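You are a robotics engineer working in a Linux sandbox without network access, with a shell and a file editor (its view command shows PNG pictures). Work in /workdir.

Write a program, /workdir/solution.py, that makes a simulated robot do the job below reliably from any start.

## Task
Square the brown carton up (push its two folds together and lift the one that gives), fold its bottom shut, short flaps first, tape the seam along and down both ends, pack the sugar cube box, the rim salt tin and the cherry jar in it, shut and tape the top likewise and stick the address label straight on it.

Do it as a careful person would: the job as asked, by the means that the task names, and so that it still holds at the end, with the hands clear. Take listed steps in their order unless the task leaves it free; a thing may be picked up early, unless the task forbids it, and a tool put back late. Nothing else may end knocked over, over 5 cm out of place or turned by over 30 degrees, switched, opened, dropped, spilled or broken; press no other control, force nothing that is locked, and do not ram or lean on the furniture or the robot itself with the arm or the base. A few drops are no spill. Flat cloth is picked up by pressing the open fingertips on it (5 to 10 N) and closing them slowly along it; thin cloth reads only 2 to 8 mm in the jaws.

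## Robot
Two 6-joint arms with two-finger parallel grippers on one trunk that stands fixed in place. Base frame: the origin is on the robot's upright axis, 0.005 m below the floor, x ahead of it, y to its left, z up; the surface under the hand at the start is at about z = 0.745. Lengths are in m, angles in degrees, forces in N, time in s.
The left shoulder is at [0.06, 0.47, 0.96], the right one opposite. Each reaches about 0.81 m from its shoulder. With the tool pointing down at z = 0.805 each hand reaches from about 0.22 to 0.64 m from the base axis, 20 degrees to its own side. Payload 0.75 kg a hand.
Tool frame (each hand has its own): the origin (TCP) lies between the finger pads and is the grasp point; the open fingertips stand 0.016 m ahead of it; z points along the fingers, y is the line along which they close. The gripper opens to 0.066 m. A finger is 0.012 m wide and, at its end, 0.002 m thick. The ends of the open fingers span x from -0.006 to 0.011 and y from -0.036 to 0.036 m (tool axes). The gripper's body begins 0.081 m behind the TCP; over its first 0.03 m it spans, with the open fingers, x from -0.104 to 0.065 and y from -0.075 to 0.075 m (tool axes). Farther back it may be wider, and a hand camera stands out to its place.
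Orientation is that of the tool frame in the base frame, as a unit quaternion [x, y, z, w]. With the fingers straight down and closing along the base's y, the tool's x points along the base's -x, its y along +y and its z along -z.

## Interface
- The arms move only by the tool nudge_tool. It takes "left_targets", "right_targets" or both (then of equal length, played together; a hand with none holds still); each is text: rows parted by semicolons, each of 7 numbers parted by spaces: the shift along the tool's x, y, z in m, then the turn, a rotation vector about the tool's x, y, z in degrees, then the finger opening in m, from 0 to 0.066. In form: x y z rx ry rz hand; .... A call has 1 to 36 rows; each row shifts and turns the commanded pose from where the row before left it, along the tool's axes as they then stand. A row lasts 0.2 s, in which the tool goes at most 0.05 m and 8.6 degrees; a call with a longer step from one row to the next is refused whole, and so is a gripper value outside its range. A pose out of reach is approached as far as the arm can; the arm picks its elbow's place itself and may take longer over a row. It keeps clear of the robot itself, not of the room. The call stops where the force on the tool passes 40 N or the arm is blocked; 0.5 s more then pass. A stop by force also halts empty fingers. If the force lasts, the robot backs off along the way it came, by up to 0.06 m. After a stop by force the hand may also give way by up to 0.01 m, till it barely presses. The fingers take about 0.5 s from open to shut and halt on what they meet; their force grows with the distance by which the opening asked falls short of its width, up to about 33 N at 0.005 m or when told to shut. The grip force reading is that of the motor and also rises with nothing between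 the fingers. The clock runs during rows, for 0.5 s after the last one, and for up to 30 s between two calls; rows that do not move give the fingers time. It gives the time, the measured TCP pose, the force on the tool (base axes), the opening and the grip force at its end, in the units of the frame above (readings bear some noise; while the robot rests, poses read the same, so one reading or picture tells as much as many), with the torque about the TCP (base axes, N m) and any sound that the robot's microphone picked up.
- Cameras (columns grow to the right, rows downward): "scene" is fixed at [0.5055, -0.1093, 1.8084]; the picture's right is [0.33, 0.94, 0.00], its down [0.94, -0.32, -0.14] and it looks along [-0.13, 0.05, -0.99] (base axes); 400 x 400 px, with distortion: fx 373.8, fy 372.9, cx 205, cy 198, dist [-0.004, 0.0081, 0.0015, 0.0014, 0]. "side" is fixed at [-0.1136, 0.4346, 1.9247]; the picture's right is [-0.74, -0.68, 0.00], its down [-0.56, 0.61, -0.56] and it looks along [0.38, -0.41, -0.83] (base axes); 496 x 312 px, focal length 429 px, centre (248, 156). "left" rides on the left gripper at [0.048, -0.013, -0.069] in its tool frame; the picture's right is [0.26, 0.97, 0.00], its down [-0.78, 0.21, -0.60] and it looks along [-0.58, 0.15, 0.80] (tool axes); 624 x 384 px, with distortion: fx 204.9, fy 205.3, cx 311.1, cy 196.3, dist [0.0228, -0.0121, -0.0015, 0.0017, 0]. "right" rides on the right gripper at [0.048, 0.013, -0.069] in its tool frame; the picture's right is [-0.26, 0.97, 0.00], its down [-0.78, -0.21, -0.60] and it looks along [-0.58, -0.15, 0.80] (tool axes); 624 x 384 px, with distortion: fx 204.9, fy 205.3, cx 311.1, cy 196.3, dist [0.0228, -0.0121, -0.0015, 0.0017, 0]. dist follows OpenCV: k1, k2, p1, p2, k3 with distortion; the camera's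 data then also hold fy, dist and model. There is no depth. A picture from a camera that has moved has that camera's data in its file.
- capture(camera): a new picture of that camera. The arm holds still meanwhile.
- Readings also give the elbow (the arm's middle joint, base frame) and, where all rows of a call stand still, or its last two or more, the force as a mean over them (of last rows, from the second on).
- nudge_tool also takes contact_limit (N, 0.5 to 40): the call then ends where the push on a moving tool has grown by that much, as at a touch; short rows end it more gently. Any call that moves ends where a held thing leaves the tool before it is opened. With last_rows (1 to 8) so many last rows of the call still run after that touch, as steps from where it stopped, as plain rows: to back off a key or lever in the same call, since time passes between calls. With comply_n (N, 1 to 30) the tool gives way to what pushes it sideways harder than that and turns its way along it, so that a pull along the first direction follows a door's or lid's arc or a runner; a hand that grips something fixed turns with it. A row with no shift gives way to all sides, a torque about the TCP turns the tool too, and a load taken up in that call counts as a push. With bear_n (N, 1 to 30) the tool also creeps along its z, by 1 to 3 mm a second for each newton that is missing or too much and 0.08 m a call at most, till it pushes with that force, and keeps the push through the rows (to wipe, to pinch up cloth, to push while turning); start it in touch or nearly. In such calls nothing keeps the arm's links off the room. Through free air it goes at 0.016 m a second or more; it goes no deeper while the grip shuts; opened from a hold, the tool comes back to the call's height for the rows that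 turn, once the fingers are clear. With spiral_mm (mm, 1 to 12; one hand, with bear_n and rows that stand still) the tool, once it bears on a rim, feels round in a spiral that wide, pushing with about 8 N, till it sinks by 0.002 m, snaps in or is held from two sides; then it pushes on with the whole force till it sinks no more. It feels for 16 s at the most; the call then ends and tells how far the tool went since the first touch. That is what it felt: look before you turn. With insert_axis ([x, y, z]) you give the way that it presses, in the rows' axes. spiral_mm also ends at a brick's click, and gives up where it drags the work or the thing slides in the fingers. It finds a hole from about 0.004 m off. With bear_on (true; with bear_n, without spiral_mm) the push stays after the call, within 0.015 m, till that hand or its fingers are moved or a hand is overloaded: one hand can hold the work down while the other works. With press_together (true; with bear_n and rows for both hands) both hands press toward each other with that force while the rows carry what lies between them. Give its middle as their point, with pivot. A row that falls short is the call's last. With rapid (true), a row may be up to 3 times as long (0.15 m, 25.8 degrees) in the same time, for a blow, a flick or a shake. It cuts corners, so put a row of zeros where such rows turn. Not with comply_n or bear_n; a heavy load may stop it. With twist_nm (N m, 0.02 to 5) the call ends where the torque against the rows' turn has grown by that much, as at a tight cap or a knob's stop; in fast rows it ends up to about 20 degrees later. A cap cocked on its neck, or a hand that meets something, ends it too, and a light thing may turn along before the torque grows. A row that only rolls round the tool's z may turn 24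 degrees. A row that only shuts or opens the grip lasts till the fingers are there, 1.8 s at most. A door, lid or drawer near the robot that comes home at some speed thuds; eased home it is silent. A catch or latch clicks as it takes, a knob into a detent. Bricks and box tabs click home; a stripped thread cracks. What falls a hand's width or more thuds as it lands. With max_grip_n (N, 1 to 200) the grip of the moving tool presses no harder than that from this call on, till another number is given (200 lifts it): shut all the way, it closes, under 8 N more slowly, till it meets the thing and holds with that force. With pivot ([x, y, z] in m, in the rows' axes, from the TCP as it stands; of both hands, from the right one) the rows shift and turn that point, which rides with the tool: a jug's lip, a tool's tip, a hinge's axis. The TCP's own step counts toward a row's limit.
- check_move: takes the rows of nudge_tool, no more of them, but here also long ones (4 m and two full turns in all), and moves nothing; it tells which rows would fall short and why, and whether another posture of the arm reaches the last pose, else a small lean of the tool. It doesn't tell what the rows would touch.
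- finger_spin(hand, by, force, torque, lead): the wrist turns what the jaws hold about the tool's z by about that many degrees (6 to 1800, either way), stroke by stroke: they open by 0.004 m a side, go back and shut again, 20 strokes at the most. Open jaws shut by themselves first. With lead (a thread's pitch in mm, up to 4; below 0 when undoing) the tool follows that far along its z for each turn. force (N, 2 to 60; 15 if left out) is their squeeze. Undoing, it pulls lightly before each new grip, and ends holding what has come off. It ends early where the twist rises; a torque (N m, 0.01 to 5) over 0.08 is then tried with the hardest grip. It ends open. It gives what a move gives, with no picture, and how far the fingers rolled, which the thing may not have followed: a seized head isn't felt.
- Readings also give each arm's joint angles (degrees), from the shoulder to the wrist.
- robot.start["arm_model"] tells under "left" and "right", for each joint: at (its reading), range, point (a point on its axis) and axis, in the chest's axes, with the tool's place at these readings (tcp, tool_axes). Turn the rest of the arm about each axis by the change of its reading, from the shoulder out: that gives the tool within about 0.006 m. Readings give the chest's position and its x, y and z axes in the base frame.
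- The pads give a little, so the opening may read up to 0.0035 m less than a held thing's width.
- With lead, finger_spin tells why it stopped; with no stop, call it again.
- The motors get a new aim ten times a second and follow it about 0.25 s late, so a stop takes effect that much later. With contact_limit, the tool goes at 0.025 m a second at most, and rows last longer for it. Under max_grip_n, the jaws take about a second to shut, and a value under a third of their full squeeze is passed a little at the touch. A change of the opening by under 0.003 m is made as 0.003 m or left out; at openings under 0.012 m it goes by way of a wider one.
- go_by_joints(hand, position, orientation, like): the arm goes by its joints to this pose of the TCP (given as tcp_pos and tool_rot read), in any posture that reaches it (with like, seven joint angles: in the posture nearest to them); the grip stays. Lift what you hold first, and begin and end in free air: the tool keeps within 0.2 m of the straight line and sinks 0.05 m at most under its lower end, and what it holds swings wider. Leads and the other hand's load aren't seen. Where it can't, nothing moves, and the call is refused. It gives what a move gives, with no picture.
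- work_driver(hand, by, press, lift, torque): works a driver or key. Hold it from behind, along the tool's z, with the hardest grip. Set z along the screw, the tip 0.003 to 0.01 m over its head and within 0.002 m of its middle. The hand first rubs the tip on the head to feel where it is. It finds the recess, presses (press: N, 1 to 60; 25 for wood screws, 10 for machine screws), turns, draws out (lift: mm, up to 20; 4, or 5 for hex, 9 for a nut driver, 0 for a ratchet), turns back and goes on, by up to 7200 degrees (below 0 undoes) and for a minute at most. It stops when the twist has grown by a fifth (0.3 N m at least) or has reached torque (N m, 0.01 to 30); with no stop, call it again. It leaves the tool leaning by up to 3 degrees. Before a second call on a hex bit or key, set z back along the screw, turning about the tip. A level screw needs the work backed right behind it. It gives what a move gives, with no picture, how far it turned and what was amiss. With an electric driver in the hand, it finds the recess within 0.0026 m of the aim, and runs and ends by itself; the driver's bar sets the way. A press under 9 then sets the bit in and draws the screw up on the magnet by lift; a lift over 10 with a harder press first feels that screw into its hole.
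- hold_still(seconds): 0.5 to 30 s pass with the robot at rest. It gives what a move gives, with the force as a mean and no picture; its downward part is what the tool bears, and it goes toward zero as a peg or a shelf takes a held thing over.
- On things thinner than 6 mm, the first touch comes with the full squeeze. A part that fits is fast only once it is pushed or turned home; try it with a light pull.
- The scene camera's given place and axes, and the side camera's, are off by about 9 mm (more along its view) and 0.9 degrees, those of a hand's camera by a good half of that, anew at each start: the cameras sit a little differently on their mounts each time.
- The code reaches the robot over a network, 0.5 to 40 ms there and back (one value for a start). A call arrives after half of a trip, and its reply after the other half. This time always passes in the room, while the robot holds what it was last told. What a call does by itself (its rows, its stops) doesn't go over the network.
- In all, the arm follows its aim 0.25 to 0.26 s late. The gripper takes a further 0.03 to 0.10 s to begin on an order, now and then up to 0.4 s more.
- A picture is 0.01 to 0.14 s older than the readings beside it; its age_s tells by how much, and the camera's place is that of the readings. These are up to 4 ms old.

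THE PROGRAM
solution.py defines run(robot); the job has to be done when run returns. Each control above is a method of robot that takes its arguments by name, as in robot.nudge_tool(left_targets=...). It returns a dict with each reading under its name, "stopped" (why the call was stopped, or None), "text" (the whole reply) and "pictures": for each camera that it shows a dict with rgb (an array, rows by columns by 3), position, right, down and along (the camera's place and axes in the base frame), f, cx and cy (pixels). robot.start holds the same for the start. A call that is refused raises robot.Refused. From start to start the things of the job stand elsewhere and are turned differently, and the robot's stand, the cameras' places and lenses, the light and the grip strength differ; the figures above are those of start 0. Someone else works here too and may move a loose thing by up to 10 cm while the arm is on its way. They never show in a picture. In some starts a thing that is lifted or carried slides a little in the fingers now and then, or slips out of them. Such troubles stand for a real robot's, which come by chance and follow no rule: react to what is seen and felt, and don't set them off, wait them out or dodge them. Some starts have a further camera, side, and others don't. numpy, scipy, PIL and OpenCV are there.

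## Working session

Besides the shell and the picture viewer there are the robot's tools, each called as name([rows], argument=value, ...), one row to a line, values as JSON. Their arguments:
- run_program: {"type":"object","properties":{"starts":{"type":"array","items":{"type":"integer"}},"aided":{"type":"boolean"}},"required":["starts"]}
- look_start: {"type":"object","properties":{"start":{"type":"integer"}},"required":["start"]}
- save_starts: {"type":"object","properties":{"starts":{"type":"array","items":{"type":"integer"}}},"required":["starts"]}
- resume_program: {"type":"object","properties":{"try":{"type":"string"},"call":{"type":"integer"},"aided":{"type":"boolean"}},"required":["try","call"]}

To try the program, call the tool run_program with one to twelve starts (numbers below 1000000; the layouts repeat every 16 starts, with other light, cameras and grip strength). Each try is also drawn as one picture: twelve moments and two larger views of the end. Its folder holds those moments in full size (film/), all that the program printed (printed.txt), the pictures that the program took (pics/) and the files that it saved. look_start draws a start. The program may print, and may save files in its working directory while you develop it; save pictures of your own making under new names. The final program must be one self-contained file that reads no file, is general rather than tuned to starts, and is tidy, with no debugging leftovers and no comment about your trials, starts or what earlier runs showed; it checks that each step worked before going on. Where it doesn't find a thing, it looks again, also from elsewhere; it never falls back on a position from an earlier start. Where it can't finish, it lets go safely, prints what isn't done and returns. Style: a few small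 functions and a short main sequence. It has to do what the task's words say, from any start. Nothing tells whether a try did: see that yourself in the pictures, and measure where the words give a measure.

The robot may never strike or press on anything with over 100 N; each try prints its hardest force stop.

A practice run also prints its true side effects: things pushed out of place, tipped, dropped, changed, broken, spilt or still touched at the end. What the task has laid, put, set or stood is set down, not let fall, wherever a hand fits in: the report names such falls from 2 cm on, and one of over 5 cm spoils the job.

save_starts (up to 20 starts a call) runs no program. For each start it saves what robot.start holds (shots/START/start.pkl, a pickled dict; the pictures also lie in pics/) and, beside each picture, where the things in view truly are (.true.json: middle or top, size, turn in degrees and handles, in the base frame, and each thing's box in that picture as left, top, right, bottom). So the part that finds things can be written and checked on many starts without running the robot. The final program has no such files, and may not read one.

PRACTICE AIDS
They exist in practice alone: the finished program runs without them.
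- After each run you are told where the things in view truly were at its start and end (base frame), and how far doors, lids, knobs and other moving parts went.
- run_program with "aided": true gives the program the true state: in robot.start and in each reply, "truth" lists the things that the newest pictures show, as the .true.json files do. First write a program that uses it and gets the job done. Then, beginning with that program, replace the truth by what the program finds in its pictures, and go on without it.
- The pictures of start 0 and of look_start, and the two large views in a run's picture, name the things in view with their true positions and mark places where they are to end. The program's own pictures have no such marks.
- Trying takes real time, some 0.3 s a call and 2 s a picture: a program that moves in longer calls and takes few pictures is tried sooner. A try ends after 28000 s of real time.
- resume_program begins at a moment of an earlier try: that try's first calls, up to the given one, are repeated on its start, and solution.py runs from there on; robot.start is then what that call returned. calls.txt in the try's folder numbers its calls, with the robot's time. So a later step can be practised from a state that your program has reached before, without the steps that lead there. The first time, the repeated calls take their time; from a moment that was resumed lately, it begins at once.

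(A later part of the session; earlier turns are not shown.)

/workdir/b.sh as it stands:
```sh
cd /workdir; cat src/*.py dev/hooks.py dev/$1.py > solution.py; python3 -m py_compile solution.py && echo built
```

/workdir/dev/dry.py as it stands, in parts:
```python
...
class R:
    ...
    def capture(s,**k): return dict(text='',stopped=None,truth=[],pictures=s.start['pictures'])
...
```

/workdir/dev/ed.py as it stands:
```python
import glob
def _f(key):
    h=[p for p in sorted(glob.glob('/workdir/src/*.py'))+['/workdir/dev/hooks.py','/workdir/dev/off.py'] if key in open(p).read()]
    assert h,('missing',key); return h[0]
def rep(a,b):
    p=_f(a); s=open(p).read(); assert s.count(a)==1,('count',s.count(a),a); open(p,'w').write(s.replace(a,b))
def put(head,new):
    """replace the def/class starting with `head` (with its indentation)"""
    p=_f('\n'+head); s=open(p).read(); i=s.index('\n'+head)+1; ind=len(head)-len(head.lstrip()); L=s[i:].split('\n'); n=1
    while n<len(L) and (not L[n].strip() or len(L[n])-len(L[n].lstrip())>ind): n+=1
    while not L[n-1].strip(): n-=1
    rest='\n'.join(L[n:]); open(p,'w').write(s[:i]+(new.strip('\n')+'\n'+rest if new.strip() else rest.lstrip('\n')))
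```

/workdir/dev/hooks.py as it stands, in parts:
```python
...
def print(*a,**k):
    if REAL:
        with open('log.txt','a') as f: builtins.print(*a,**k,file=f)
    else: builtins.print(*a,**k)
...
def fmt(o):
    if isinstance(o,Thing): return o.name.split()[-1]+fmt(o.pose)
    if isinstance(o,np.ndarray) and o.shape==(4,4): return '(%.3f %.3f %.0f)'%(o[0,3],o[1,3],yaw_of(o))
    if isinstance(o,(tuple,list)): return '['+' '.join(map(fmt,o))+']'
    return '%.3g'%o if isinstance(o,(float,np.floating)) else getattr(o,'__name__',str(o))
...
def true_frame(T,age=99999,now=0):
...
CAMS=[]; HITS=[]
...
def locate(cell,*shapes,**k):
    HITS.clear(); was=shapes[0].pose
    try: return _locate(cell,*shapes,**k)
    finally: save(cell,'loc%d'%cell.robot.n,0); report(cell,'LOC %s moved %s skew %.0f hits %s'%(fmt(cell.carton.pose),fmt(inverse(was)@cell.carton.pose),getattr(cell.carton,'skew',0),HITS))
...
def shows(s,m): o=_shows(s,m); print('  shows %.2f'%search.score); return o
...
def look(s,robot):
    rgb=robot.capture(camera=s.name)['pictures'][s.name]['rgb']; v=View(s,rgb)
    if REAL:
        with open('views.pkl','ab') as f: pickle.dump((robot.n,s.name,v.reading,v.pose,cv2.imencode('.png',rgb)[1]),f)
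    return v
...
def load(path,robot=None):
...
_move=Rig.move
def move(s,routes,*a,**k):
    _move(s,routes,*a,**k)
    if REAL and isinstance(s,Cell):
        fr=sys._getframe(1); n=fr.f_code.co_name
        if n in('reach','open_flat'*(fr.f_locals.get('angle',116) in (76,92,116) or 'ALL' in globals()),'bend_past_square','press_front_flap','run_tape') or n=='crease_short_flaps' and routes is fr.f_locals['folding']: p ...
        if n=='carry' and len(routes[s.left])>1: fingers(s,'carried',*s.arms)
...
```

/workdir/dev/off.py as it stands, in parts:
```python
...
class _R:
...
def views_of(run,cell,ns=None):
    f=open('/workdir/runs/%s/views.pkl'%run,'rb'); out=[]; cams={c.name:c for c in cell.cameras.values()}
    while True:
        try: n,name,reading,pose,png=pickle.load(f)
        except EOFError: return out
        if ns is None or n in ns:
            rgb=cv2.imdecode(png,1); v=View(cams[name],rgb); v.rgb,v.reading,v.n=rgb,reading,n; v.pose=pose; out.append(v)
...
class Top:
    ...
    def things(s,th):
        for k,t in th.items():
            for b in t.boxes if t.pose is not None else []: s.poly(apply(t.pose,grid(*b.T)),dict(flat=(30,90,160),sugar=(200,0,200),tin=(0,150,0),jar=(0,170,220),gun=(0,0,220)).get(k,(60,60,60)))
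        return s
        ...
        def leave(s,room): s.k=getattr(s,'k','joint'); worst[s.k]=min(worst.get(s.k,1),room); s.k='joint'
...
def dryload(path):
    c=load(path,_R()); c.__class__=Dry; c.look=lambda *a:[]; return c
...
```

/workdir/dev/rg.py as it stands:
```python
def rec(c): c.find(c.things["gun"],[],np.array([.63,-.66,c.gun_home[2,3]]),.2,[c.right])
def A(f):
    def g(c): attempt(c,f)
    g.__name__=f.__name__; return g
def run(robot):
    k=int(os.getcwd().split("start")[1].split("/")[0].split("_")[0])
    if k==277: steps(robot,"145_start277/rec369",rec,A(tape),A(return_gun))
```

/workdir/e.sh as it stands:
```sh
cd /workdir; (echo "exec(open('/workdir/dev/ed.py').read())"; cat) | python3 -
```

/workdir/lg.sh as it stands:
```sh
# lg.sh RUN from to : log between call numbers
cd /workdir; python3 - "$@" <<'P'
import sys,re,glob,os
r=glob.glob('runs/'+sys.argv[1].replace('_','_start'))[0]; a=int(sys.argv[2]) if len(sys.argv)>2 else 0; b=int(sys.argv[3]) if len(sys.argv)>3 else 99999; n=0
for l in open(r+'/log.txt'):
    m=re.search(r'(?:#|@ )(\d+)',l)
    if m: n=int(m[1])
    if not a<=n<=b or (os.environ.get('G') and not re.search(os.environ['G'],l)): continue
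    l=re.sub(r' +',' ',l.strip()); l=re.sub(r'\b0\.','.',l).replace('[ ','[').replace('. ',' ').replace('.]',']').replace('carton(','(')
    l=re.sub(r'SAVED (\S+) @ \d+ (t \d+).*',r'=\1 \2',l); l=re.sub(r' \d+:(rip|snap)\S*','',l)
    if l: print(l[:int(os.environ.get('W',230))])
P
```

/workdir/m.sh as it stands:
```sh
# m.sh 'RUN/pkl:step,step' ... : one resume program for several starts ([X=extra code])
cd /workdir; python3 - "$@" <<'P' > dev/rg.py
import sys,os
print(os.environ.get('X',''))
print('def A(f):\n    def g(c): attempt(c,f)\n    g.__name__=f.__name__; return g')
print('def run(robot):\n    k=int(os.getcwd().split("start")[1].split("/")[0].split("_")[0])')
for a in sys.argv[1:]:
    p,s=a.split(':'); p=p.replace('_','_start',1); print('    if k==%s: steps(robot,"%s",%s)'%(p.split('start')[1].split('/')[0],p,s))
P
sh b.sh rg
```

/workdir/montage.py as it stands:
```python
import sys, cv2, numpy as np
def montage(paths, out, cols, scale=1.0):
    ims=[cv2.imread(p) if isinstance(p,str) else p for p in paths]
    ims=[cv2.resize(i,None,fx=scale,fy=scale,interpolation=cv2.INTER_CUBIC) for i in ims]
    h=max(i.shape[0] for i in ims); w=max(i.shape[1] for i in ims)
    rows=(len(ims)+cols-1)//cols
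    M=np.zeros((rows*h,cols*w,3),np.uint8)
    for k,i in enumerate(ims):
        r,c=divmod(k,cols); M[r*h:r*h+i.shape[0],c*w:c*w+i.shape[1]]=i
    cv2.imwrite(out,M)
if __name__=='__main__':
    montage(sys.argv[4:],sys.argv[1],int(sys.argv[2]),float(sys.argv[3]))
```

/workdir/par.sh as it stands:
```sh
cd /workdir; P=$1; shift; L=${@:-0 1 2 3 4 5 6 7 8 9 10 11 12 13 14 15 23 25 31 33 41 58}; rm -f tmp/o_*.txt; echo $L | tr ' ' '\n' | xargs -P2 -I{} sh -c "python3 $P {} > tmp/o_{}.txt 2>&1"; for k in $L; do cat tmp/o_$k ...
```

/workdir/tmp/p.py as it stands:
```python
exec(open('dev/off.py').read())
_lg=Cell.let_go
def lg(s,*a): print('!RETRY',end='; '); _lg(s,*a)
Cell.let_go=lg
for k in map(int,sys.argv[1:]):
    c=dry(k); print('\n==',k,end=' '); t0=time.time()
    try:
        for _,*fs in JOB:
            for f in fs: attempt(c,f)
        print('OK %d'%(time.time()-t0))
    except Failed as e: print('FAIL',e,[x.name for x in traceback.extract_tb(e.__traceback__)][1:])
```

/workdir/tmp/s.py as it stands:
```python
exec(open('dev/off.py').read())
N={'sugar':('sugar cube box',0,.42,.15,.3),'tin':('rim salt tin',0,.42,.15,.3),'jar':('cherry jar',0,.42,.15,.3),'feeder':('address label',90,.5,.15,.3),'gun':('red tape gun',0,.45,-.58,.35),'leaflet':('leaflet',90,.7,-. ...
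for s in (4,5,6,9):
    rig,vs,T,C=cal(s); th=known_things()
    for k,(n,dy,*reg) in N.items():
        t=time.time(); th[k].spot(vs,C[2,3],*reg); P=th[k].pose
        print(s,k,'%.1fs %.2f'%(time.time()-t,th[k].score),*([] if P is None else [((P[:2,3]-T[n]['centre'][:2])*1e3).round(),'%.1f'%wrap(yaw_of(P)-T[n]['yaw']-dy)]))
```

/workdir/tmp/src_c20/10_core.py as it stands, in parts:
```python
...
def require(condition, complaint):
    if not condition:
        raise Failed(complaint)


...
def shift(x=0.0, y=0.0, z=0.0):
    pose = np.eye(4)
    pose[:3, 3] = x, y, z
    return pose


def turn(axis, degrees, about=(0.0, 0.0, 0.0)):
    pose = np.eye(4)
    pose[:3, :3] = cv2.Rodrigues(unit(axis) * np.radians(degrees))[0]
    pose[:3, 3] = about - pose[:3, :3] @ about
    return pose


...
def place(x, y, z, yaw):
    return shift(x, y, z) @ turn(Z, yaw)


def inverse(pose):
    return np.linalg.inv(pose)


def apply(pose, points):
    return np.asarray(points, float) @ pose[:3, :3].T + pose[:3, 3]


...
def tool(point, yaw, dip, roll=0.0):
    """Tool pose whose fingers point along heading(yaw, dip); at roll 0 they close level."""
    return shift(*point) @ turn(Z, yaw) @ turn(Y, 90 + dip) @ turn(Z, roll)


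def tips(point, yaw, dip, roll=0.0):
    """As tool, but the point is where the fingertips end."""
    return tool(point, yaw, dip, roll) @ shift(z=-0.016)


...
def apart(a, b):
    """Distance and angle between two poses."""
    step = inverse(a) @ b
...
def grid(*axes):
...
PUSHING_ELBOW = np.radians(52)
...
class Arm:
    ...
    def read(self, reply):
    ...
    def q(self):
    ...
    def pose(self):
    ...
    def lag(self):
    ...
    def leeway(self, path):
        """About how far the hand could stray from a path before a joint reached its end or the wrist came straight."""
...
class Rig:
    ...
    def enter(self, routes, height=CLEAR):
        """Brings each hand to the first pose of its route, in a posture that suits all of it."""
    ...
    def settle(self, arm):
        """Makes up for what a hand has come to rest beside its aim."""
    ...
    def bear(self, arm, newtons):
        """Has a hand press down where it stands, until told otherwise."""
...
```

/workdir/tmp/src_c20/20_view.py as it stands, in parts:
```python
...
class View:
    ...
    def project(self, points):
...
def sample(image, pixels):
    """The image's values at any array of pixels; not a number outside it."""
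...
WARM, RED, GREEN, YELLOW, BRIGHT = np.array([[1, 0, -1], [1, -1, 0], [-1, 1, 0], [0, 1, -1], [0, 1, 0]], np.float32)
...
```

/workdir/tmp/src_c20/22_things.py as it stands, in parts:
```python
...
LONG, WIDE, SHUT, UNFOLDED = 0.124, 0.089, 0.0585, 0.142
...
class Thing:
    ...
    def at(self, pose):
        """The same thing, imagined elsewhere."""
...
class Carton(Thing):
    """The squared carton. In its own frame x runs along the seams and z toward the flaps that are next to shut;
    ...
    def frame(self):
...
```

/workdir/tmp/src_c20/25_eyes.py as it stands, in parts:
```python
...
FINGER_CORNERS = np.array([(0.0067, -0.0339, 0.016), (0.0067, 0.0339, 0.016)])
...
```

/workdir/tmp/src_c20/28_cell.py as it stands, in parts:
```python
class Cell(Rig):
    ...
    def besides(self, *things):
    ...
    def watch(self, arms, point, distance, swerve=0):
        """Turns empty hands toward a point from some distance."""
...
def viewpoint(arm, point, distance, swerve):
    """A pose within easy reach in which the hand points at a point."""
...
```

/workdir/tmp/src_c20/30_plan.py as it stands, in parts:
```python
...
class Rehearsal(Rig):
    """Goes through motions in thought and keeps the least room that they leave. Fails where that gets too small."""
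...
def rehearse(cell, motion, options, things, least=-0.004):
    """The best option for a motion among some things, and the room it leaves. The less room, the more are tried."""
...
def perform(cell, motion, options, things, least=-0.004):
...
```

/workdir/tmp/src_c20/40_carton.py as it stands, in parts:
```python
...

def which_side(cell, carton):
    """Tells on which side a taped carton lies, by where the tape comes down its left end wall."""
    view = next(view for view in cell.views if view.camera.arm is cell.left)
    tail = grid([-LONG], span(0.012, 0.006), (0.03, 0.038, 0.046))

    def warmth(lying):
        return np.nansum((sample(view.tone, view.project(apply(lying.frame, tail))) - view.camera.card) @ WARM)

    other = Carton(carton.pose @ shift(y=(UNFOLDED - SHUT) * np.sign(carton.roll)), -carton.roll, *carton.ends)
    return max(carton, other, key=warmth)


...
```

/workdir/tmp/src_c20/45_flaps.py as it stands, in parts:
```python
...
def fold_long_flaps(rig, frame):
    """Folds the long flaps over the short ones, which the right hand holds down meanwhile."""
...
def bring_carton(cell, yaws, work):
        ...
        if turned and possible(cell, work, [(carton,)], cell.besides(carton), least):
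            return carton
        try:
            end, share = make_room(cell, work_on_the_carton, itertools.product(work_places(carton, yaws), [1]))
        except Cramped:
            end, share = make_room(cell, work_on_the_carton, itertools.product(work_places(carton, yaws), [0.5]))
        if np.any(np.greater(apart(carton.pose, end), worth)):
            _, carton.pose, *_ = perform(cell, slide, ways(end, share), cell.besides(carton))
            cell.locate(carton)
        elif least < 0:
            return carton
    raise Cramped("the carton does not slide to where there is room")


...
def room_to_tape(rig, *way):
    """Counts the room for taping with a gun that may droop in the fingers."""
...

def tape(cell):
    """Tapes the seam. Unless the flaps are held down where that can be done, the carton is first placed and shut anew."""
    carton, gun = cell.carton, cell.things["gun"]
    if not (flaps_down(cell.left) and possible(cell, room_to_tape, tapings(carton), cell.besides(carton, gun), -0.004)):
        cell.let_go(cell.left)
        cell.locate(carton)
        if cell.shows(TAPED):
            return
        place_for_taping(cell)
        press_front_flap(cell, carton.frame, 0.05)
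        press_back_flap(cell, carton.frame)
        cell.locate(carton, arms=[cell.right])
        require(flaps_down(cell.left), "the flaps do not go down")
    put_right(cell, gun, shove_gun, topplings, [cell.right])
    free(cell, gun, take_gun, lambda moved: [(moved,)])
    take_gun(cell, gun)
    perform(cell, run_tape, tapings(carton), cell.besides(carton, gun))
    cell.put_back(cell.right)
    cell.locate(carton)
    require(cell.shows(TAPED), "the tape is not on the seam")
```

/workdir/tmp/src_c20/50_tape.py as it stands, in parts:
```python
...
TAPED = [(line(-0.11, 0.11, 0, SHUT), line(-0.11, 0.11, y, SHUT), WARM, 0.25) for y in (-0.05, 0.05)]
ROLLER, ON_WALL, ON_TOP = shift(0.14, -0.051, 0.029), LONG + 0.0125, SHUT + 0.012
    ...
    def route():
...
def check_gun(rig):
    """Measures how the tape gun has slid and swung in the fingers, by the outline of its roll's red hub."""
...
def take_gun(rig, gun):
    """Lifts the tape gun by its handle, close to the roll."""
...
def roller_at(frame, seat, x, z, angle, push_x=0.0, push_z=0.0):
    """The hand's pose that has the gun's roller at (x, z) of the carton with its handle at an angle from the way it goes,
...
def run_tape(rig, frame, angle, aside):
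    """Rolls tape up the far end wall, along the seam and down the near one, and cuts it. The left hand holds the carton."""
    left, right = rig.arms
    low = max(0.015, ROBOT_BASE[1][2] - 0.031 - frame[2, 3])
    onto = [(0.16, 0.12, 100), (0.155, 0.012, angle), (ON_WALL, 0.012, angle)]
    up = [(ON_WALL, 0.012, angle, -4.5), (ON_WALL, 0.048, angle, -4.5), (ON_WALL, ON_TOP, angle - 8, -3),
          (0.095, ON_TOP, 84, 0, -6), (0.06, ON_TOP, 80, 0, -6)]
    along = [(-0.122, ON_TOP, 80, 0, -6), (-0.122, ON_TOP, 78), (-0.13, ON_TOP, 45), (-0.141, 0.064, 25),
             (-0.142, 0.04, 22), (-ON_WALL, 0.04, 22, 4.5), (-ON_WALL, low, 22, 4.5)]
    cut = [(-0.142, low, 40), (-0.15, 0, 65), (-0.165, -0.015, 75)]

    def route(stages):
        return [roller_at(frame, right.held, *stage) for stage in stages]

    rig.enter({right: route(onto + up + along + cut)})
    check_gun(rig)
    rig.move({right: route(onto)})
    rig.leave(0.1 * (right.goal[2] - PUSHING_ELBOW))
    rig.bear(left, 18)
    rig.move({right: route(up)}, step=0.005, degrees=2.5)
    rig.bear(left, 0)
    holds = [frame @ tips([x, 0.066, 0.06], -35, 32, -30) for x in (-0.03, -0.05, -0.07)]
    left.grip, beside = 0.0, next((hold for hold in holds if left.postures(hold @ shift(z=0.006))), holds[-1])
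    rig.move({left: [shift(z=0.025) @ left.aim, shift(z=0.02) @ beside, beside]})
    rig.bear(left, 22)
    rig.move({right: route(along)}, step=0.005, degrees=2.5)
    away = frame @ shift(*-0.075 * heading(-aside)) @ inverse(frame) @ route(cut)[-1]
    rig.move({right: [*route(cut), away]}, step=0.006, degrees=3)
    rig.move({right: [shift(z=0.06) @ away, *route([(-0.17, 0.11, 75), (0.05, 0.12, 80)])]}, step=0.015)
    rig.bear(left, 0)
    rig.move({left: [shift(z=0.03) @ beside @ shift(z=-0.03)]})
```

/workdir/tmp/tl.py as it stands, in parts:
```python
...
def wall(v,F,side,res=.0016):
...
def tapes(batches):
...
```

```bash
cd /workdir && cp tmp/o.txt tmp/o_before.txt && sh e.sh <<'E'
rep("(-ON_WALL, 0.04, 22, 4.5), (-ON_WALL, low, 22, 4.5)]","(-ON_WALL, 0.04, 22, 7), (-ON_WALL, low, 22, 7)]")
rep("""    rig.move({right: route(along)}, step=0.005, degrees=2.5)
""","""    rig.move({right: route(along)}, step=0.005, degrees=2.5)
    rig.leave(0.05 * (right.goal[2] - PUSHING_ELBOW) + 0.011)
""")
put("def which_side(", '''def tape_tail(view, carton, end):
    """How much warmer than the card beside it an end wall looks where the tape should come down."""
    on, beside = (apply(carton.frame, grid([end * LONG], (-y, y), (0.03, 0.036, 0.042))) for y in (0.008, 0.05))
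    return np.nan_to_num(sample(view.tone, view.project(on)) - sample(view.tone, view.project(beside))).mean(0) @ WARM


def which_side(cell, carton):
    """Tells on which side a taped carton lies, by where the tape comes down its left end wall."""
    view = next(view for view in cell.views if view.camera.arm is cell.left)
    other = Carton(carton.pose @ shift(y=(UNFOLDED - SHUT) * np.sign(carton.roll)), -carton.roll, *carton.ends)
    return max(carton, other, key=lambda lying: tape_tail(view, lying, -1))
''')
rep('''def tape(cell):
''','''def taped(cell):
    """Looks whether tape runs along the seam and down both ends."""
    carton = cell.locate(cell.carton)
    cell.watch([cell.right], apply(carton.pose, (0.25, 0, 0.06)), 0.37, 50)
    near, far = cell.views[0], *cell.look(cell.right)
    return cell.shows(TAPED) and min(tape_tail(near, carton, -1), tape_tail(far, carton, 1)) > 0.1


def tape(cell):
''')
rep("""        cell.locate(carton)
        if cell.shows(TAPED):
            return
""","""        if taped(cell):
            return
""")
rep("""    cell.locate(carton)
    require(cell.shows(TAPED), "the tape is not on the seam")""","""    require(taped(cell), "the tape does not run along the seam and down both ends")""")
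E
cat >> dev/hooks.py <<'E'
_tail=tape_tail
def tape_tail(v,c,e):
    t=_tail(v,c,e); print('tail %d %.2f'%(e,t)); return t
E
cat >> dev/off.py <<'E'
_taped=taped
def taped(cell):
    if not isinstance(cell,Dry): return _taped(cell)
    c=cell.locate(cell.carton); cell.watch([cell.right], apply(c.pose, (0.25, 0, 0.06)), 0.37, 50); return 'require' in traceback.extract_stack()[-2].line
E
cat > tmp/tl5.py <<'E'
__name__='x'; exec(open('tmp/tl.py').read())
O=[]
for run,n,c,vs in tapes(['116','117','120','135','142','143']):
    c.__class__=Dry; R=c.right; r=Rehearsal(c,c.besides(),-1); P=apply(c.carton.pose,(.25,0,.06)); vp=viewpoint(R,P,.37,50)
    try: r.enter({r.right:[vp]})
    except Failed as e: print(run,e,fmt(c.carton.pose)); continue
    c.watch([R],P,.37,50); v=vs[1]; v.reading=R.reading; v.settle(); cam=apply(inverse(c.carton.frame),v.pose[:3,3])-(LONG,0,.036)
    px=v.project(apply(c.carton.frame,[(LONG,-.05,.036),(LONG,.05,.036)]))
    O.append([r.room*1e3,np.degrees(np.arcsin(-vp[2,2])),vp[2,3],np.degrees(R.q[2]),cam[0]/np.linalg.norm(cam),*px.ravel(),_tail(vs[0],c.carton,-1)])
print('room dip z q2 cos px.. near'); print(np.percentile(O,[0,2,50,98,100],axis=0).round(2))
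E
python3 tmp/tl5.py; (sh par.sh tmp/p.py > tmp/o.txt &) ; sleep 500; grep -c OK tmp/o.txt
```

```text
room dip z q2 cos px.. near
[[ 15.    72.     1.13  32.44   0.36 386.73  74.31 366.25 125.8   -0.  ]
 [ 15.    72.     1.13  37.86   0.38 387.58  76.52 368.86 129.18   0.28]
 [ 15.    72.     1.14  55.07   0.44 404.06  98.34 382.03 153.86   0.62]
 [ 15.    82.     1.17  65.07   0.48 416.08 115.43 392.19 162.81   0.96]
 [ 15.    82.     1.17  65.83   0.48 419.04 119.55 394.02 166.29   0.98]]
0
```

```bash
cd /workdir && python3 - <<'E'
exec(open('dev/off.py').read())
for k in (280,283,285,288):
    c=load(glob.glob('runs/143_start%d/tape*.pkl'%k)[0][5:-4],_R()); v=[v for v in views_of('143_start%d'%k,c,range(12)) if v.camera.name=='right'][0]
    print(v.project(apply(v.pose@inverse(v.camera.seat),np.r_[FINGER_CORNERS,FINGER_CORNERS*(-1,1,1)])).round().ravel())
E
for i in $(seq 50); do [ -s tmp/o.txt ] && break; sleep 10; done; python3 - <<'E'
import re
def P(f): return {b.split()[0]:b for b in open(f).read().split('== ')[1:]}
A,B=P('/workdir/tmp/o_before.txt'),P('/workdir/tmp/o.txt')
for k in A:
    g=lambda b:[re.sub(r'\b0\.','.',x)[:52] for x in re.findall(r'run_tape \d+s ([^;]*);',b)][-1:]+re.findall(r'(OK \d+|FAIL.*|!RETRY)',b)
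    print(k,*g(A[k]),' -> ',*g(B[k]),'slides',A[k].count(' slide '),B[k].count(' slide '))
E
```

```text
[247. 187. 391. 153. 259. 207. 392. 179.]
[236. 170. 379. 135. 248. 192. 380. 162.]
[242. 173. 384. 139. 254. 195. 385. 165.]
[244. 183. 381. 150. 255. 203. 383. 175.]Traceback (most recent call last):
  File "<stdin>", line 3, in <module>
  File "<stdin>", line 2, in P
FileNotFoundError: [Errno 2] No such file or directory: '/workdir/tmp/o_before.txt'
```

```bash
cd /workdir && sh e.sh <<'E'
put("def taped(", '''def taped(cell):
    """Looks whether tape runs along the seam and down both ends."""
    def face_far_end(rig, yaw):
        rig.enter({rig.right: [carton.pose @ tool((LONG, 0, 0.08), yaw, 48) @ shift(z=-0.37)]})
        rig.leave(rig.right.leeway([rig.right.q]))

    carton = cell.locate(cell.carton)
    perform(cell, face_far_end, zip((135, 125, 115, 108)), cell.besides())
    near, far = cell.views[0], *cell.look(cell.right)
    return cell.shows(TAPED) and min(tape_tail(near, carton, -1), tape_tail(far, carton, 1)) > 0.1
''')
E
grep -n "def taped" src/*.py dev/*.py; cat > tmp/tl5.py <<'E'
__name__='x'; exec(open('tmp/tl.py').read())
O=[]
for run,n,c,vs in tapes(['116','117','120','135','142','143']):
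    c.__class__=Dry; R=c.right
    def f(rig,yaw):
        rig.enter({rig.right: [c.carton.pose @ tool((LONG, 0, 0.08), yaw, 48) @ shift(z=-0.37)]}); rig.leave(rig.right.leeway([rig.right.q]))
    (yaw,),room=rehearse(c,f,zip((135,125,115,108)),c.besides()); q0=R.q; f(c,yaw)
    v=vs[1]; v.reading=R.reading; v.settle(); cam=apply(inverse(c.carton.frame),v.pose[:3,3])-(LONG,0,.036)
    px=v.project(apply(c.carton.frame,[(LONG,-.05,.036),(LONG,.05,.036)]))
    O.append([room*1e3,yaw,np.degrees(R.q[2]),np.degrees(R.q[4]),np.degrees(abs(R.q-q0).max()),cam[0]/np.linalg.norm(cam),*px.ravel()])
print('room yaw q2 q4 swing cos px..'); print(np.percentile(O,[0,2,50,98,100],axis=0).round(2))
E
python3 tmp/tl5.py; python3 - <<'E'
import re
B={b.split()[0]:b for b in open('/workdir/tmp/o.txt').read().split('== ')[1:]}
for k,b in B.items():
    print(k,*[re.sub(r'\b0\.','.',x)[:60] for x in re.findall(r'run_tape \d+s ([^;]*);',b)][-1:],*re.findall(r'(OK \d+|FAIL.*|!RETRY)',b),'slides',len(re.findall(r'(?<![_a-z])slide \d',b)))
E
```

```text
src/45_flaps.py:170:def taped(cell):
dev/off.py:113:def taped(cell):
room yaw q2 q4 swing cos px..
[[ 15.   135.    43.84  99.89  96.16   0.5  323.25  50.52 294.11  92.57]
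 [ 15.   135.    50.16 100.99  97.81   0.51 324.52  51.64 295.1   93.96]
 [ 15.   135.    66.6  108.75 104.99   0.57 334.97  97.23 302.38 131.98]
 [ 15.   135.    90.9  112.97 110.     0.59 343.76 109.04 308.95 140.24]
 [ 15.   135.    93.45 115.38 112.32   0.6  345.24 112.15 311.23 143.  ]]
0 [(.460 -.205 -56) 118 0]  OK 58 slides 6
1 [(.460 -.205 -56) 118 0]  OK 49 slides 4
2 [(.460 -.205 -56) 118 0]  OK 20 slides 4
3 [(.380 -.205 -56) 118 0] base/r15=3 OK 45 slides 3
4 [(.460 -.205 -56) 118 0]  OK 40 slides 4
5 [(.460 -.205 -56) 118 0]  OK 21 slides 4
6 [(.360 -.230 -64) 118 0] base/r15=1 joint=8 OK 56 slides 4
7 [(.380 -.205 -56) 118 0] base/r15=3 OK 28 slides 5
8 [(.460 -.205 -56) 118 0]  OK 45 slides 4
9 [(.400 -.180 -48) 118 0] base/r15=0 leaflet/r31=3 OK 60 slides 3
10 [(.460 -.205 -56) 118 0]  OK 81 slides 4
11 [(.400 -.180 -48) 118 0] base/r15=0 leaflet/r31=4 OK 67 slides 3
12 [(.460 -.205 -56) 118 0]  OK 22 slides 4
13 [(.460 -.205 -56) 118 0]  OK 53 slides 6
14 [(.460 -.205 -56) 118 0]  OK 124 slides 4
15 [(.400 -.180 -48) 118 0] base/r15=0 leaflet/r31=8 OK 81 slides 3
23 [(.380 -.205 -56) 118 0] base/r15=0 OK 83 slides 3
25 [(.420 -.180 -48) 118 0] base/r15=6 OK 30 slides 3
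31 [(.420 -.180 -48) 118 0] base/r15=7 OK 110 slides 5
33 [(.460 -.205 -56) 118 0]  OK 29 slides 4
41 [(.460 -.205 -56) 118 0]  OK 29 slides 4
58 [(.460 -.205 -56) 118 0]  OK 47 slides 4
```

```bash
cd /workdir && cat > tmp/e1.py <<'E'
exec(open('dev/off.py').read())
f=sorted(glob.glob('runs/143_start285/crease*.pkl'))[-1]; c=dryload(f[5:-4]); z=c.carton.pose[2,3]; print(f,z)
E=[]
class W(Rehearsal):
    def leave(s,r):
        fr=sys._getframe(1)
        if fr.f_code.co_name=='run_tape': E.append(np.degrees(s.right.goal[2]))
        if fr.f_code.co_name!='run_tape' or len(E)%2: super().leave(r)
for yaw in (-40,-48,-56,-64):
  for y in (-.155,-.18,-.205,-.23):
    o=[]
    for x in (.38,.40,.42,.44,.46):
        K=c.carton.at(place(x,y,z,yaw)); r=W(c,[],-.02); E[:]=[]
        try:
            fold_long_flaps(r,K.frame); a=r.room
            for s in (np.eye(4), place(0.004, 0.012, 0, 4)): room_to_tape(r,K.frame@s,106,15)
            o.append('%3d/%3d e%s'%(a*1e3,r.room*1e3,','.join('%d'%e for e in E[1::2])))
        except Failed as e: o.append('%-20s'%'-')
    print(yaw,'%.3f'%y,' | '.join(o))
E
python3 tmp/e1.py
```

```text
runs/143_start285/crease591.pkl 0.738817904524272
-40 -0.155 -                    | -                    |  -1/ -1 e74,95,82,101 |   9/  0 e75,96,82,101 | -                   
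-40 -0.180 -                    | -                    |  -1/ -1 e83,102,89,108 |   9/  0 e83,102,90,108 | -                   
-40 -0.205 -                    | -                    |  -1/ -1 e90,108,96,114 |   9/  0 e91,109,97,114 | -                   
-40 -0.230 -                    | -                    |  -1/ -1 e97,114,103,119 |   1/  0 e98,115,104,120 | -                   
-48 -0.155 -19/-19 e50,78,61,85 |   0/  0 e51,79,61,86 |  10/  0 e52,79,62,86 |  11/  0 e52,79,62,86 |  13/  0 e51,79,62,86
-48 -0.180 -19/-19 e62,86,71,92 |   0/  0 e63,87,71,93 |  10/  0 e63,87,72,93 |  11/  0 e63,87,72,93 |  12/  0 e63,87,72,93
-48 -0.205 -19/-19 e72,93,79,99 |   0/  0 e73,94,80,100 |  10/  0 e73,94,81,100 |  11/  0 e73,94,81,100 |   9/  0 e73,94,81,100
-48 -0.230 -19/-19 e81,100,87,106 |   0/  0 e81,101,88,106 |  10/  0 e82,101,88,107 |  11/  0 e82,101,89,107 |  13/  0 e82,101,88,107
-56 -0.155 -                    | -                    | -                    | -                    | -                   
-56 -0.180   5/  0 e35,69,49,77 |  11/  0 e35,70,49,77 |  13/  0 e35,70,49,78 | -                    | -                   
-56 -0.205   5/  0 e51,78,61,85 |  11/  0 e52,79,62,86 |  13/  0 e51,79,62,86 |  15/  0 e51,78,61,85 |  15/ 10 e50,78,61,85
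-56 -0.230   5/  0 e63,86,71,93 |  11/  0 e63,87,72,93 |  13/  0 e63,87,72,93 |  15/  0 e63,86,71,93 | -                   
-64 -0.155 -                    | -                    | -                    | -                    | -                   
-64 -0.180 -                    | -                    | -                    | -                    | -                   
-64 -0.205 -                    | -                    | -                    | -                    | -                   
-64 -0.230  14/  0 e39,71,52,78 |  15/  0 e38,71,51,78 |   0/  0 e37,70,50,78 | -                    | -                   
```

```bash
cd /workdir && sed -n '/^def begin/,/^def /p' dev/hooks.py | cut -c1-260; grep -n "^def save" -A6 dev/hooks.py | cut -c1-200; sh e.sh <<'E'
rep("(-ON_WALL, 0.04, 22, 7), (-ON_WALL, low, 22, 7)]","(-ON_WALL, 0.04, 22, 4.5), (-ON_WALL, low, 22, 4.5)]")
E
python3 - <<'E'
import json,glob,numpy as np
for f in glob.glob('/workdir/shots/0/pics/*.true.json')+glob.glob('/workdir/shots/0/*.true.json'):
    d=json.load(open(f)); d=d if isinstance(d,list) else d.get('things',[])
    for t in d:
        if 'gun' in t['name']:
            a=np.radians(t['yaw']); R=np.array([[np.cos(a),np.sin(a),0],[-np.sin(a),np.cos(a),0],[0,0,1]]); print(t.keys(),[(R@(np.array(h)-t['centre'])).round(4) for h in t['handles']]); raise SystemExit
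E
cat > tmp/fine.py <<'E'
def gtrace(c,tag):
    r=c.robot
    for cam in ['side']*('side' in CAMS)+['scene','right']:
        r.capture(camera=cam); t=r.T.get('red tape gun')
        if t and t['n']==r.n: break
    K=true_frame(r.T,4,r.n)[0]; F=c.carton.frame; K=K@min((turn(a,d) for a,d in ((X,0),(X,180),(Y,180),(Z,180))),key=lambda T:apart(K@T,F)[1]); I=inverse(K); a,h=apply(I,t['centre']),apply(I,t['handles'][0]); d=h-a
    ang=np.degrees(np.arctan2(d[2],-d[0]))+11.2; s,co=np.sin(np.radians(ang)),np.cos(np.radians(ang)); ro=a+.14*np.array([co,0,-s])-.051*np.array([s,0,co])
    B=inverse(F)@c.right.pose@c.right.held@ROLLER
    print('#%d'%r.n,tag,'rigid',(B[[0,2],3]*1e3).round(),'%.0f'%np.degrees(np.arctan2(-B[2,0],B[0,0])),'true',(ro*1e3).round(),'%.0f'%ang,'lag',(-c.right.lag@F[:3,:3]*1e3).round(),'w%.1f'%(c.right.width*1e3),*[x.split(':')[1].upper() for x in r.H]); r.H=[]
def st(c,*stages):
    for s in stages: _move(c,{c.right:[roller_at(c.carton.frame,c.right.held,*s)]},step=.005,degrees=2.5); gtrace(c,fmt(s))
def first(c):
    left,right=c.arms; frame=c.carton.frame; angle=118; take_gun(c,c.things['gun'])
    route=lambda S:[roller_at(frame,right.held,*s) for s in S]
    c.enter({right:route([(0.16,0.12,100),(ON_WALL,.012,angle),(.06,ON_TOP,80),(-.122,ON_TOP,80),(-.142,.04,22)])}); check_gun(c)
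    st(c,(0.16, 0.12, 100), (0.155, 0.012, angle), (ON_WALL, 0.012, angle),(ON_WALL, 0.012, angle, -4.5),(ON_WALL, 0.03, angle, -4.5), (ON_WALL, 0.048, angle, -4.5), (ON_WALL, ON_TOP, angle - 8, -3),(0.095, ON_TOP, 84, 0, -6), (0.06, ON_TOP, 80, 0, -6)) if c.bear(left,18) is None else 0
    c.bear(left,0); left.grip=0.; beside=frame@tips([-.03,0.066,0.06],-35,32,-30)
    c.move({left: [shift(z=0.025) @ left.aim, shift(z=0.02) @ beside, beside]}); c.bear(left,22)
    st(c,(-0.122, ON_TOP, 80, 0, -6))
def second(c):
    st(c,(-0.122, ON_TOP, 78), (-0.13, ON_TOP, 45), (-0.141, 0.064, 25),(-0.142, 0.04, 22), (-ON_WALL, 0.04, 22, 4.5),(-ON_WALL, 0.028, 22, 4.5), (-ON_WALL, .015, 22, 4.5),(-0.142, .015, 40), (-0.15, 0, 65), (-0.165, -0.015, 75))
E
X="$(cat tmp/fine.py)" sh m.sh 143_288/shut326:first,second
```

```text
def begin(robot,path=None):
    spy=Spy(robot); SPY[:]=[spy]
    if path: return load(path,spy)
    CAMS[:]=list(robot.start['pictures']); return Cell(spy)
def probe(cell,tag,a):
121:def save(cell,name,say=1):
122-    if REAL: _P(open(name+'.pkl','wb')).dump((cell.robot.n,list(CAMS),cell))
123-    if REAL and say: print('SAVED',name,'@',cell.robot.n,'t %.0f real %.0f'%(cell.robot.t,time.time()-T0))
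124-def load(path,robot=None):
125-    n,cams,cell=_U(open('/workdir/runs/'+path+'.pkl','rb')).load(); CAMS[:]=cams; cell.robot=robot
126-    if robot: robot.n=n
127-    c=cell.carton; cell.views=[]; cell.daring=0
built
```

resume_program(try="143_start288", call=326, aided=true)

```text
start 288: the program ran to its end; ended at 677 s after 67 calls; force stops 0; side effects: gift carton back bottom is still touched; gift gun is still touched; picture: runs/149_start288/film.png
truly, at the start (base frame, m): brown carton middle [0.407, -0.194, 0.75], turned -92.0 degrees; sugar cube box middle [0.505, -0.037, 0.765], turned -11.0 degrees; brown carton inside top [0.357, -0.192, 0.836], turned -92.0 degrees; rim salt tin middle [0.382, 0.242, 0.765], turned -99.0 degrees; cherry jar middle [0.388, -0.016, 0.778], turned -57.0 degrees; address label middle [0.491, 0.12, 0.823], turned -92.0 degrees; brown carton back wall middle [0.4, -0.364, 0.759], turned to 178.0 degrees (shut 90.0, open 0.0); brown carton back bottom flap middle [0.301, -0.36, 0.759], turned to 0.0 degrees (shut 90.0, open 0.0); brown carton back top flap middle [0.498, -0.368, 0.759], turned to 0.0 degrees (shut 90.0, open 0.0); brown carton left wall middle [0.408, -0.159, 0.757], turned to 2.0 degrees (shut 90.0, open 0.0); brown carton front bottom flap middle [0.308, -0.19, 0.75], turned to 0.0 degrees (shut 90.0, open 0.0); brown carton front top flap middle [0.506, -0.199, 0.75], turned to 0.0 degrees (shut 90.0, open 0.0); brown carton left bottom flap middle [0.314, -0.155, 0.757], turned to 0.0 degrees (shut 90.0, open 0.0); brown carton right bottom flap middle [0.303, -0.395, 0.753], turned to -0.0 degrees (shut 90.0, open 0.0); brown carton left top flap middle [0.503, -0.163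, 0.757], turned to 0.0 degrees (shut 90.0, open 0.0); label feeder middle [0.517, 0.12, 0.785], turned -92.0 degrees
truly, at the end (base frame, m): brown carton middle [0.331, -0.298, 0.889], turned -45.0 degrees; sugar cube box middle [0.478, -0.003, 0.765], turned 18.0 degrees; brown carton inside top [0.392, -0.236, 0.939], turned -45.0 degrees; rim salt tin middle [0.382, 0.242, 0.765], turned -99.0 degrees; cherry jar middle [0.388, 0.08, 0.778], turned -58.0 degrees; address label middle [0.491, 0.12, 0.823], turned -92.0 degrees; brown carton back bottom flap middle [0.418, -0.201, 0.945], turned to 90.3 degrees (shut 90.0, open 0.0); red tape gun middle [0.265, -0.129, 1.029], turned -44.0 degrees; brown carton left bottom flap middle [0.335, -0.178, 0.941], turned to 90.0 degrees (shut 90.0, open 0.0); brown carton back wall middle [0.448, -0.17, 0.889], turned to 87.9 degrees (shut 90.0, open 0.0); brown carton front bottom flap middle [0.361, -0.267, 0.945], turned to 90.2 degrees (shut 90.0, open 0.0); brown carton left wall middle [0.303, -0.149, 0.889], turned to 92.1 degrees (shut 90.0, open 0.0); brown carton right bottom flap middle [0.445, -0.291, 0.941], turned to 90.0 degrees (shut 90.0, open 0.0); brown carton back top flap middle [0.447, -0.171, 0.791], turned to 2.1 degrees (shut 90.0, open 0.0); brown carton right wall middle [0.477, -0.32, 0.889], turned to 92.1 degrees (shut 90.0, open 0.0); brown carton left top flap middle [0.303, -0.149, 0.794], turned to 0.0 degrees (shut 90.0, open 0.0)
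truly, parts that move: brown carton back wall turns from 90 (shut) to 0 (open) degrees: 178 at the start, 45 to 178 on the way, 87.9 at the end; brown carton back bottom flap turns from 90 (shut) to 0 (open) degrees: 0 at the start, -0.2 to 90.3 on the way, 90.3 at the end; brown carton back top flap turns from 90 (shut) to 0 (open) degrees: 0 at the start, -0.4 to 2.1 on the way, 2.1 at the end; brown carton left wall turns from 90 (shut) to 0 (open) degrees: 2 at the start, 2 to 135 on the way, 92.1 at the end; brown carton front bottom flap turns from 90 (shut) to 0 (open) degrees: 0 at the start, -0.1 to 90.3 on the way, 90.2 at the end; brown carton front top flap turns from 90 (shut) to 0 (open) degrees: 0 at the start, 0 to 2.4 on the way, 1.7 at the end; brown carton left bottom flap turns from 90 (shut) to 0 (open) degrees: 0 at the start, 0 to 108.9 on the way, 90 at the end; brown carton right bottom flap turns from 90 (shut) to 0 (open) degrees: -0 at the start, -0 to 110.1 on the way, 90 at the end
```

```bash
cd /workdir; W=150 sh lg.sh 149_288 326 400
```

```text
#338 gun believed [7 - 22] -14.9 true [5 -5 24] in -1.1 out -14.7 w 21.8
#345 gun believed [7 - 22] -14.8 true [3  29] in -.5 out -15.7 w 21.8
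#349 [.16 .12 100] rigid [159 120] 100 true [153 1 125] 101 lag [-1 -1 -] w21.8
#351 [.155 .012 118] rigid [154 13] 117 true [150 3 18] 118 lag [-2 -2 2] w21.8
#353 [.137 .012 118] rigid [139 8] 118 true [134 2 13] 118 lag [1 -2 -4] w21.8
#355 [.137 .012 118 -4.5] rigid [125 19] 122 true [135 2 12] 117 lag [6 -5 -] w23.1 RIP
#357 [.137 .03 118 -4.5] rigid [125 37] 122 true [134 2 29] 117 lag [6 -4 -1] w23.1 RIP
#359 [.137 .048 118 -4.5] rigid [125 56] 122 true [135 1 49] 117 lag [6 -5 1] w23.1 RIP
#361 [.137 .0705 110 -3] rigid [120 74] 115 true [116 3 75] 115 lag [2  -5] w21.8
#363 [.095 .0705 84 0 -6] rigid [100 71] 82 true [91 -3 71] 84 lag [-1 -2 13] w21.8 RIP
#365 [.06 .0705 80 0 -6] rigid [66 70] 78 true [62 -6 70] 79 lag [ -3 12] w21.8 RIP,
#373 [-.122 .0705 80 0 -6] rigid [-126 63] 80 true [-130 -13 64] 81 lag [-3 - 4] w21.8 RIP,
=first373 t 652
#375 [-.122 .0705 78] rigid [-123 67] 78 true [-129 -16 69] 79 lag [ -1 -4] w21.8
#377 [-.13 .0705 45] rigid [-133 68] 45 true [-136 -17 68] 46 lag [-1 -2 -1] w21.8
#379 [-.141 .064 25] rigid [-143 61] 25 true [-145 -20 60] 26 lag [-1 -3 -2] w21.8
#381 [-.142 .04 22] rigid [-141 38] 22 true [-145 -20 35] 24 lag [1 -3 -1] w21.8
#383 [-.137 .04 22 4.5] rigid [-126 49] 18 true [-139 -24 32] 25 lag [-4 -4 -1] w23.1
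#385 [-.137 .028 22 4.5] rigid [-125 37] 18 true [-139 -24 20] 25 lag [-4 -4 -1] w23.1
#387 [-.137 .015 22 4.5] rigid [-125 24] 18 true [-141 -25 7] 25 lag [-4 -4 -1] w23.1
#389 [-.142 .015 40] rigid [-141 12] 40 true [-160 -24 2] 45 lag [-1 -4 -4] w23.1
#391 [-.15 0 65] rigid [-149 -3] 65 true [-165 -13 -5] 69 lag [- -1 -3] w22.4
#393 [-.165 -.015 75] rigid [-173 -7] 76 true [-189 -12 -7] 80 lag [-6 -2 8] w22.4
=second393 t 677
```

```bash
cd /workdir && python3 - <<'E'
s=open('tmp/fine.py').read()
s=s[:s.index('def second')]+'''def second(c):
    st(c,(-0.122, ON_TOP, 78), (-0.13, ON_TOP, 45), (-0.141, 0.064, 25),(-0.142, 0.048, 22),*[(-ON_WALL,.048-.004*i,a,4.5) for i,a in enumerate((22,20,18,16,14,12,15,18,20,22,24,26,29,32))])
'''
s=s.replace("ro=a+","ou=d[1]/np.linalg.norm(d); ro=a-.14*ou*Y+").replace("'%.0f'%ang,","'%.1f out %.0f'%(ang,57.3*ou),")
open('tmp/fine.py','w').write(s)
E
X="$(cat tmp/fine.py)" sh m.sh 143_288/shut326:first,second
```

```text
built
```

resume_program(try="143_start288", call=326, aided=true)

```text
start 288: the program ran to its end; ended at 681 s after 83 calls; force stops 0; side effects: gift carton back bottom is still touched; gift gun is still touched; picture: runs/150_start288/film.png
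truly, at the start (base frame, m): brown carton middle [0.407, -0.194, 0.75], turned -92.0 degrees; sugar cube box middle [0.505, -0.037, 0.765], turned -11.0 degrees; brown carton inside top [0.357, -0.192, 0.836], turned -92.0 degrees; rim salt tin middle [0.382, 0.242, 0.765], turned -99.0 degrees; cherry jar middle [0.388, -0.016, 0.778], turned -57.0 degrees; address label middle [0.491, 0.12, 0.823], turned -92.0 degrees; brown carton back wall middle [0.4, -0.364, 0.759], turned to 178.0 degrees (shut 90.0, open 0.0); brown carton back bottom flap middle [0.301, -0.36, 0.759], turned to 0.0 degrees (shut 90.0, open 0.0); brown carton back top flap middle [0.498, -0.368, 0.759], turned to 0.0 degrees (shut 90.0, open 0.0); brown carton left wall middle [0.408, -0.159, 0.757], turned to 2.0 degrees (shut 90.0, open 0.0); brown carton front bottom flap middle [0.308, -0.19, 0.75], turned to 0.0 degrees (shut 90.0, open 0.0); brown carton front top flap middle [0.506, -0.199, 0.75], turned to 0.0 degrees (shut 90.0, open 0.0); brown carton left bottom flap middle [0.314, -0.155, 0.757], turned to 0.0 degrees (shut 90.0, open 0.0); brown carton right bottom flap middle [0.303, -0.395, 0.753], turned to -0.0 degrees (shut 90.0, open 0.0); brown carton left top flap middle [0.503, -0.163, 0.757], turned to 0.0 degrees (shut 90.0, open 0.0); label feeder middle [0.517, 0.12, 0.785], turned -92.0 degrees
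truly, at the end (base frame, m): brown carton middle [0.331, -0.299, 0.889], turned -45.0 degrees; sugar cube box middle [0.478, -0.003, 0.765], turned 18.0 degrees; brown carton inside top [0.391, -0.237, 0.939], turned -45.0 degrees; rim salt tin middle [0.382, 0.242, 0.765], turned -99.0 degrees; cherry jar middle [0.388, 0.08, 0.778], turned -58.0 degrees; address label middle [0.491, 0.12, 0.823], turned -92.0 degrees; brown carton back bottom flap middle [0.417, -0.201, 0.945], turned to 90.3 degrees (shut 90.0, open 0.0); red tape gun middle [0.209, -0.092, 0.999], turned -53.0 degrees; brown carton left bottom flap middle [0.334, -0.178, 0.941], turned to 90.0 degrees (shut 90.0, open 0.0); brown carton back wall middle [0.448, -0.171, 0.889], turned to 87.9 degrees (shut 90.0, open 0.0); brown carton front bottom flap middle [0.361, -0.268, 0.945], turned to 90.2 degrees (shut 90.0, open 0.0); brown carton left wall middle [0.302, -0.149, 0.889], turned to 92.1 degrees (shut 90.0, open 0.0); brown carton right bottom flap middle [0.444, -0.291, 0.941], turned to 90.0 degrees (shut 90.0, open 0.0); brown carton back top flap middle [0.447, -0.172, 0.791], turned to 1.6 degrees (shut 90.0, open 0.0); brown carton right wall middle [0.476, -0.32, 0.889], turned to 92.1 degrees (shut 90.0, open 0.0); brown carton left top flap middle [0.302, -0.149, 0.794], turned to 0.0 degrees (shut 90.0, open 0.0)
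truly, parts that move: brown carton back wall turns from 90 (shut) to 0 (open) degrees: 178 at the start, 87.9 to 178 on the way, 87.9 at the end; brown carton back bottom flap turns from 90 (shut) to 0 (open) degrees: 0 at the start, 0 to 90.3 on the way, 90.3 at the end; brown carton back top flap turns from 90 (shut) to 0 (open) degrees: 0 at the start, 0 to 1.6 on the way, 1.6 at the end; brown carton left wall turns from 90 (shut) to 0 (open) degrees: 2 at the start, 2 to 92.1 on the way, 92.1 at the end; brown carton front bottom flap turns from 90 (shut) to 0 (open) degrees: 0 at the start, 0 to 90.3 on the way, 90.2 at the end; brown carton front top flap turns from 90 (shut) to 0 (open) degrees: 0 at the start, 0 to 1.7 on the way, 1.7 at the end; brown carton left bottom flap turns from 90 (shut) to 0 (open) degrees: 0 at the start, 0 to 90 on the way, 90 at the end; brown carton right bottom flap turns from 90 (shut) to 0 (open) degrees: -0 at the start, -0 to 90 on the way, 90 at the end
```

```bash
cd /workdir; W=150 sh lg.sh 150_288 353 420
```

```text
#353 [.137 .012 118] rigid [139 7] 117 true [135 3 12] 118.0 out -1 lag [1 -3 -4] w21.8
#355 [.137 .012 118 -4.5] rigid [125 19] 122 true [135 8 12] 116.8 out -3 lag [6 -5 -1] w23.1 RIP
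#357 [.137 .03 118 -4.5] rigid [125 39] 122 true [134 6 31] 117.1 out -2 lag [6 -5 1] w23.1 RIP
#359 [.137 .048 118 -4.5] rigid [125 57] 122 true [134 7 49] 117.3 out -2 lag [6 -5 1] w23.1 RIP
#361 [.137 .0705 110 -3] rigid [119 73] 115 true [118 4 73] 114.5 out -1 lag [1 -1 -6] w21.8
#363 [.095 .0705 84 0 -6] rigid [101 70] 82 true [93 - 71] 83.5 out -1 lag [- -3 12] w21.8 RIP
#365 [.06 .0705 80 0 -6] rigid [66 70] 78 true [60 -4 71] 79.3 out -1 lag [1 -3 12] w21.8 RIP,
#373 [-.122 .0705 80 0 -6] rigid [-125 63] 80 true [-131 -19 65] 81.1 out 3 lag [-2 -1 5] w21.8 RIP,
=first373 t 652
#375 [-.122 .0705 78] rigid [-122 67] 78 true [-127 -24 69] 78.9 out 4 lag [1 -2 -4] w21.8
#377 [-.13 .0705 45] rigid [-132 69] 45 true [-135 -25 67] 46.2 out 3 lag [-1 -2 -2] w21.8
#379 [-.141 .064 25] rigid [-143 61] 25 true [-146 -28 60] 26.5 out 3 lag [-2 -3 -2] w21.8
#381 [-.142 .048 22] rigid [-141 47] 22 true [-145 -25 44] 23.3 out 3 lag [1 -2 -1] w21.8
#383 [-.137 .048 22 4.5] rigid [-127 56] 18 true [-140 -35 40] 24.7 out 5 lag [-5 -3 -1] w22.8
#385 [-.137 .044 20 4.5] rigid [-126 52] 16 true [-140 -43 33] 23.4 out 8 lag [-4 -4 -1] w22.8
#387 [-.137 .04 18 4.5] rigid [-127 47] 15 true [-140 -43 29] 21.6 out 8 lag [-4 -4 -1] w22.8
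#389 [-.137 .036 16 4.5] rigid [-127 44] 13 true [-139 -43 26] 19.7 out 8 lag [-3 -3 1] w23.1
#391 [-.137 .032 14 4.5] rigid [-128 40] 11 true [-139 -44 21] 17.3 out 8 lag [-4 -4 -1] w23.1
#393 [-.137 .028 12 4.5] rigid [-128 35] 10 true [-138 -43 17] 16.0 out 8 lag [-3 -4 1] w23.1
#395 [-.137 .024 15 4.5] rigid [-127 32] 11 true [-138 -42 14] 17.9 out 8 lag [-4 -4 -2] w23.1
#397 [-.137 .02 18 4.5] rigid [-126 28] 14 true [-139 -43 10] 21.0 out 8 lag [-4 -5 -2] w23.1
#399 [-.137 .016 20 4.5] rigid [-126 24] 16 true [-140 -44 5] 22.9 out 8 lag [-4 -4 -3] w23.1
#401 [-.137 .012 22 4.5] rigid [-125 22] 18 true [-140 -46 4] 24.7 out 9 lag [-4 -4 -1] w23.1
#403 [-.137 .008 24 4.5] rigid [-124 17] 19 true [-139 -47 ] 26.1 out 9 lag [-4 -4 -2] w23.1
#405 [-.137 .004 26 4.5] rigid [-124 12] 21 true [-141 -45 -5] 28.5 out 9 lag [-4 -4 -3] w23.1
#407 [-.137 0 29 4.5] rigid [-123 9] 24 true [-141 -45 -8] 31.7 out 9 lag [-4 -5 -2] w23.1
#409 [-.137 -.004 32 4.5] rigid [-122 5] 27 true [-140 -47 -10] 33.7 out 9 lag [-5 -4 -3] w23.1
=second409 t 681
```

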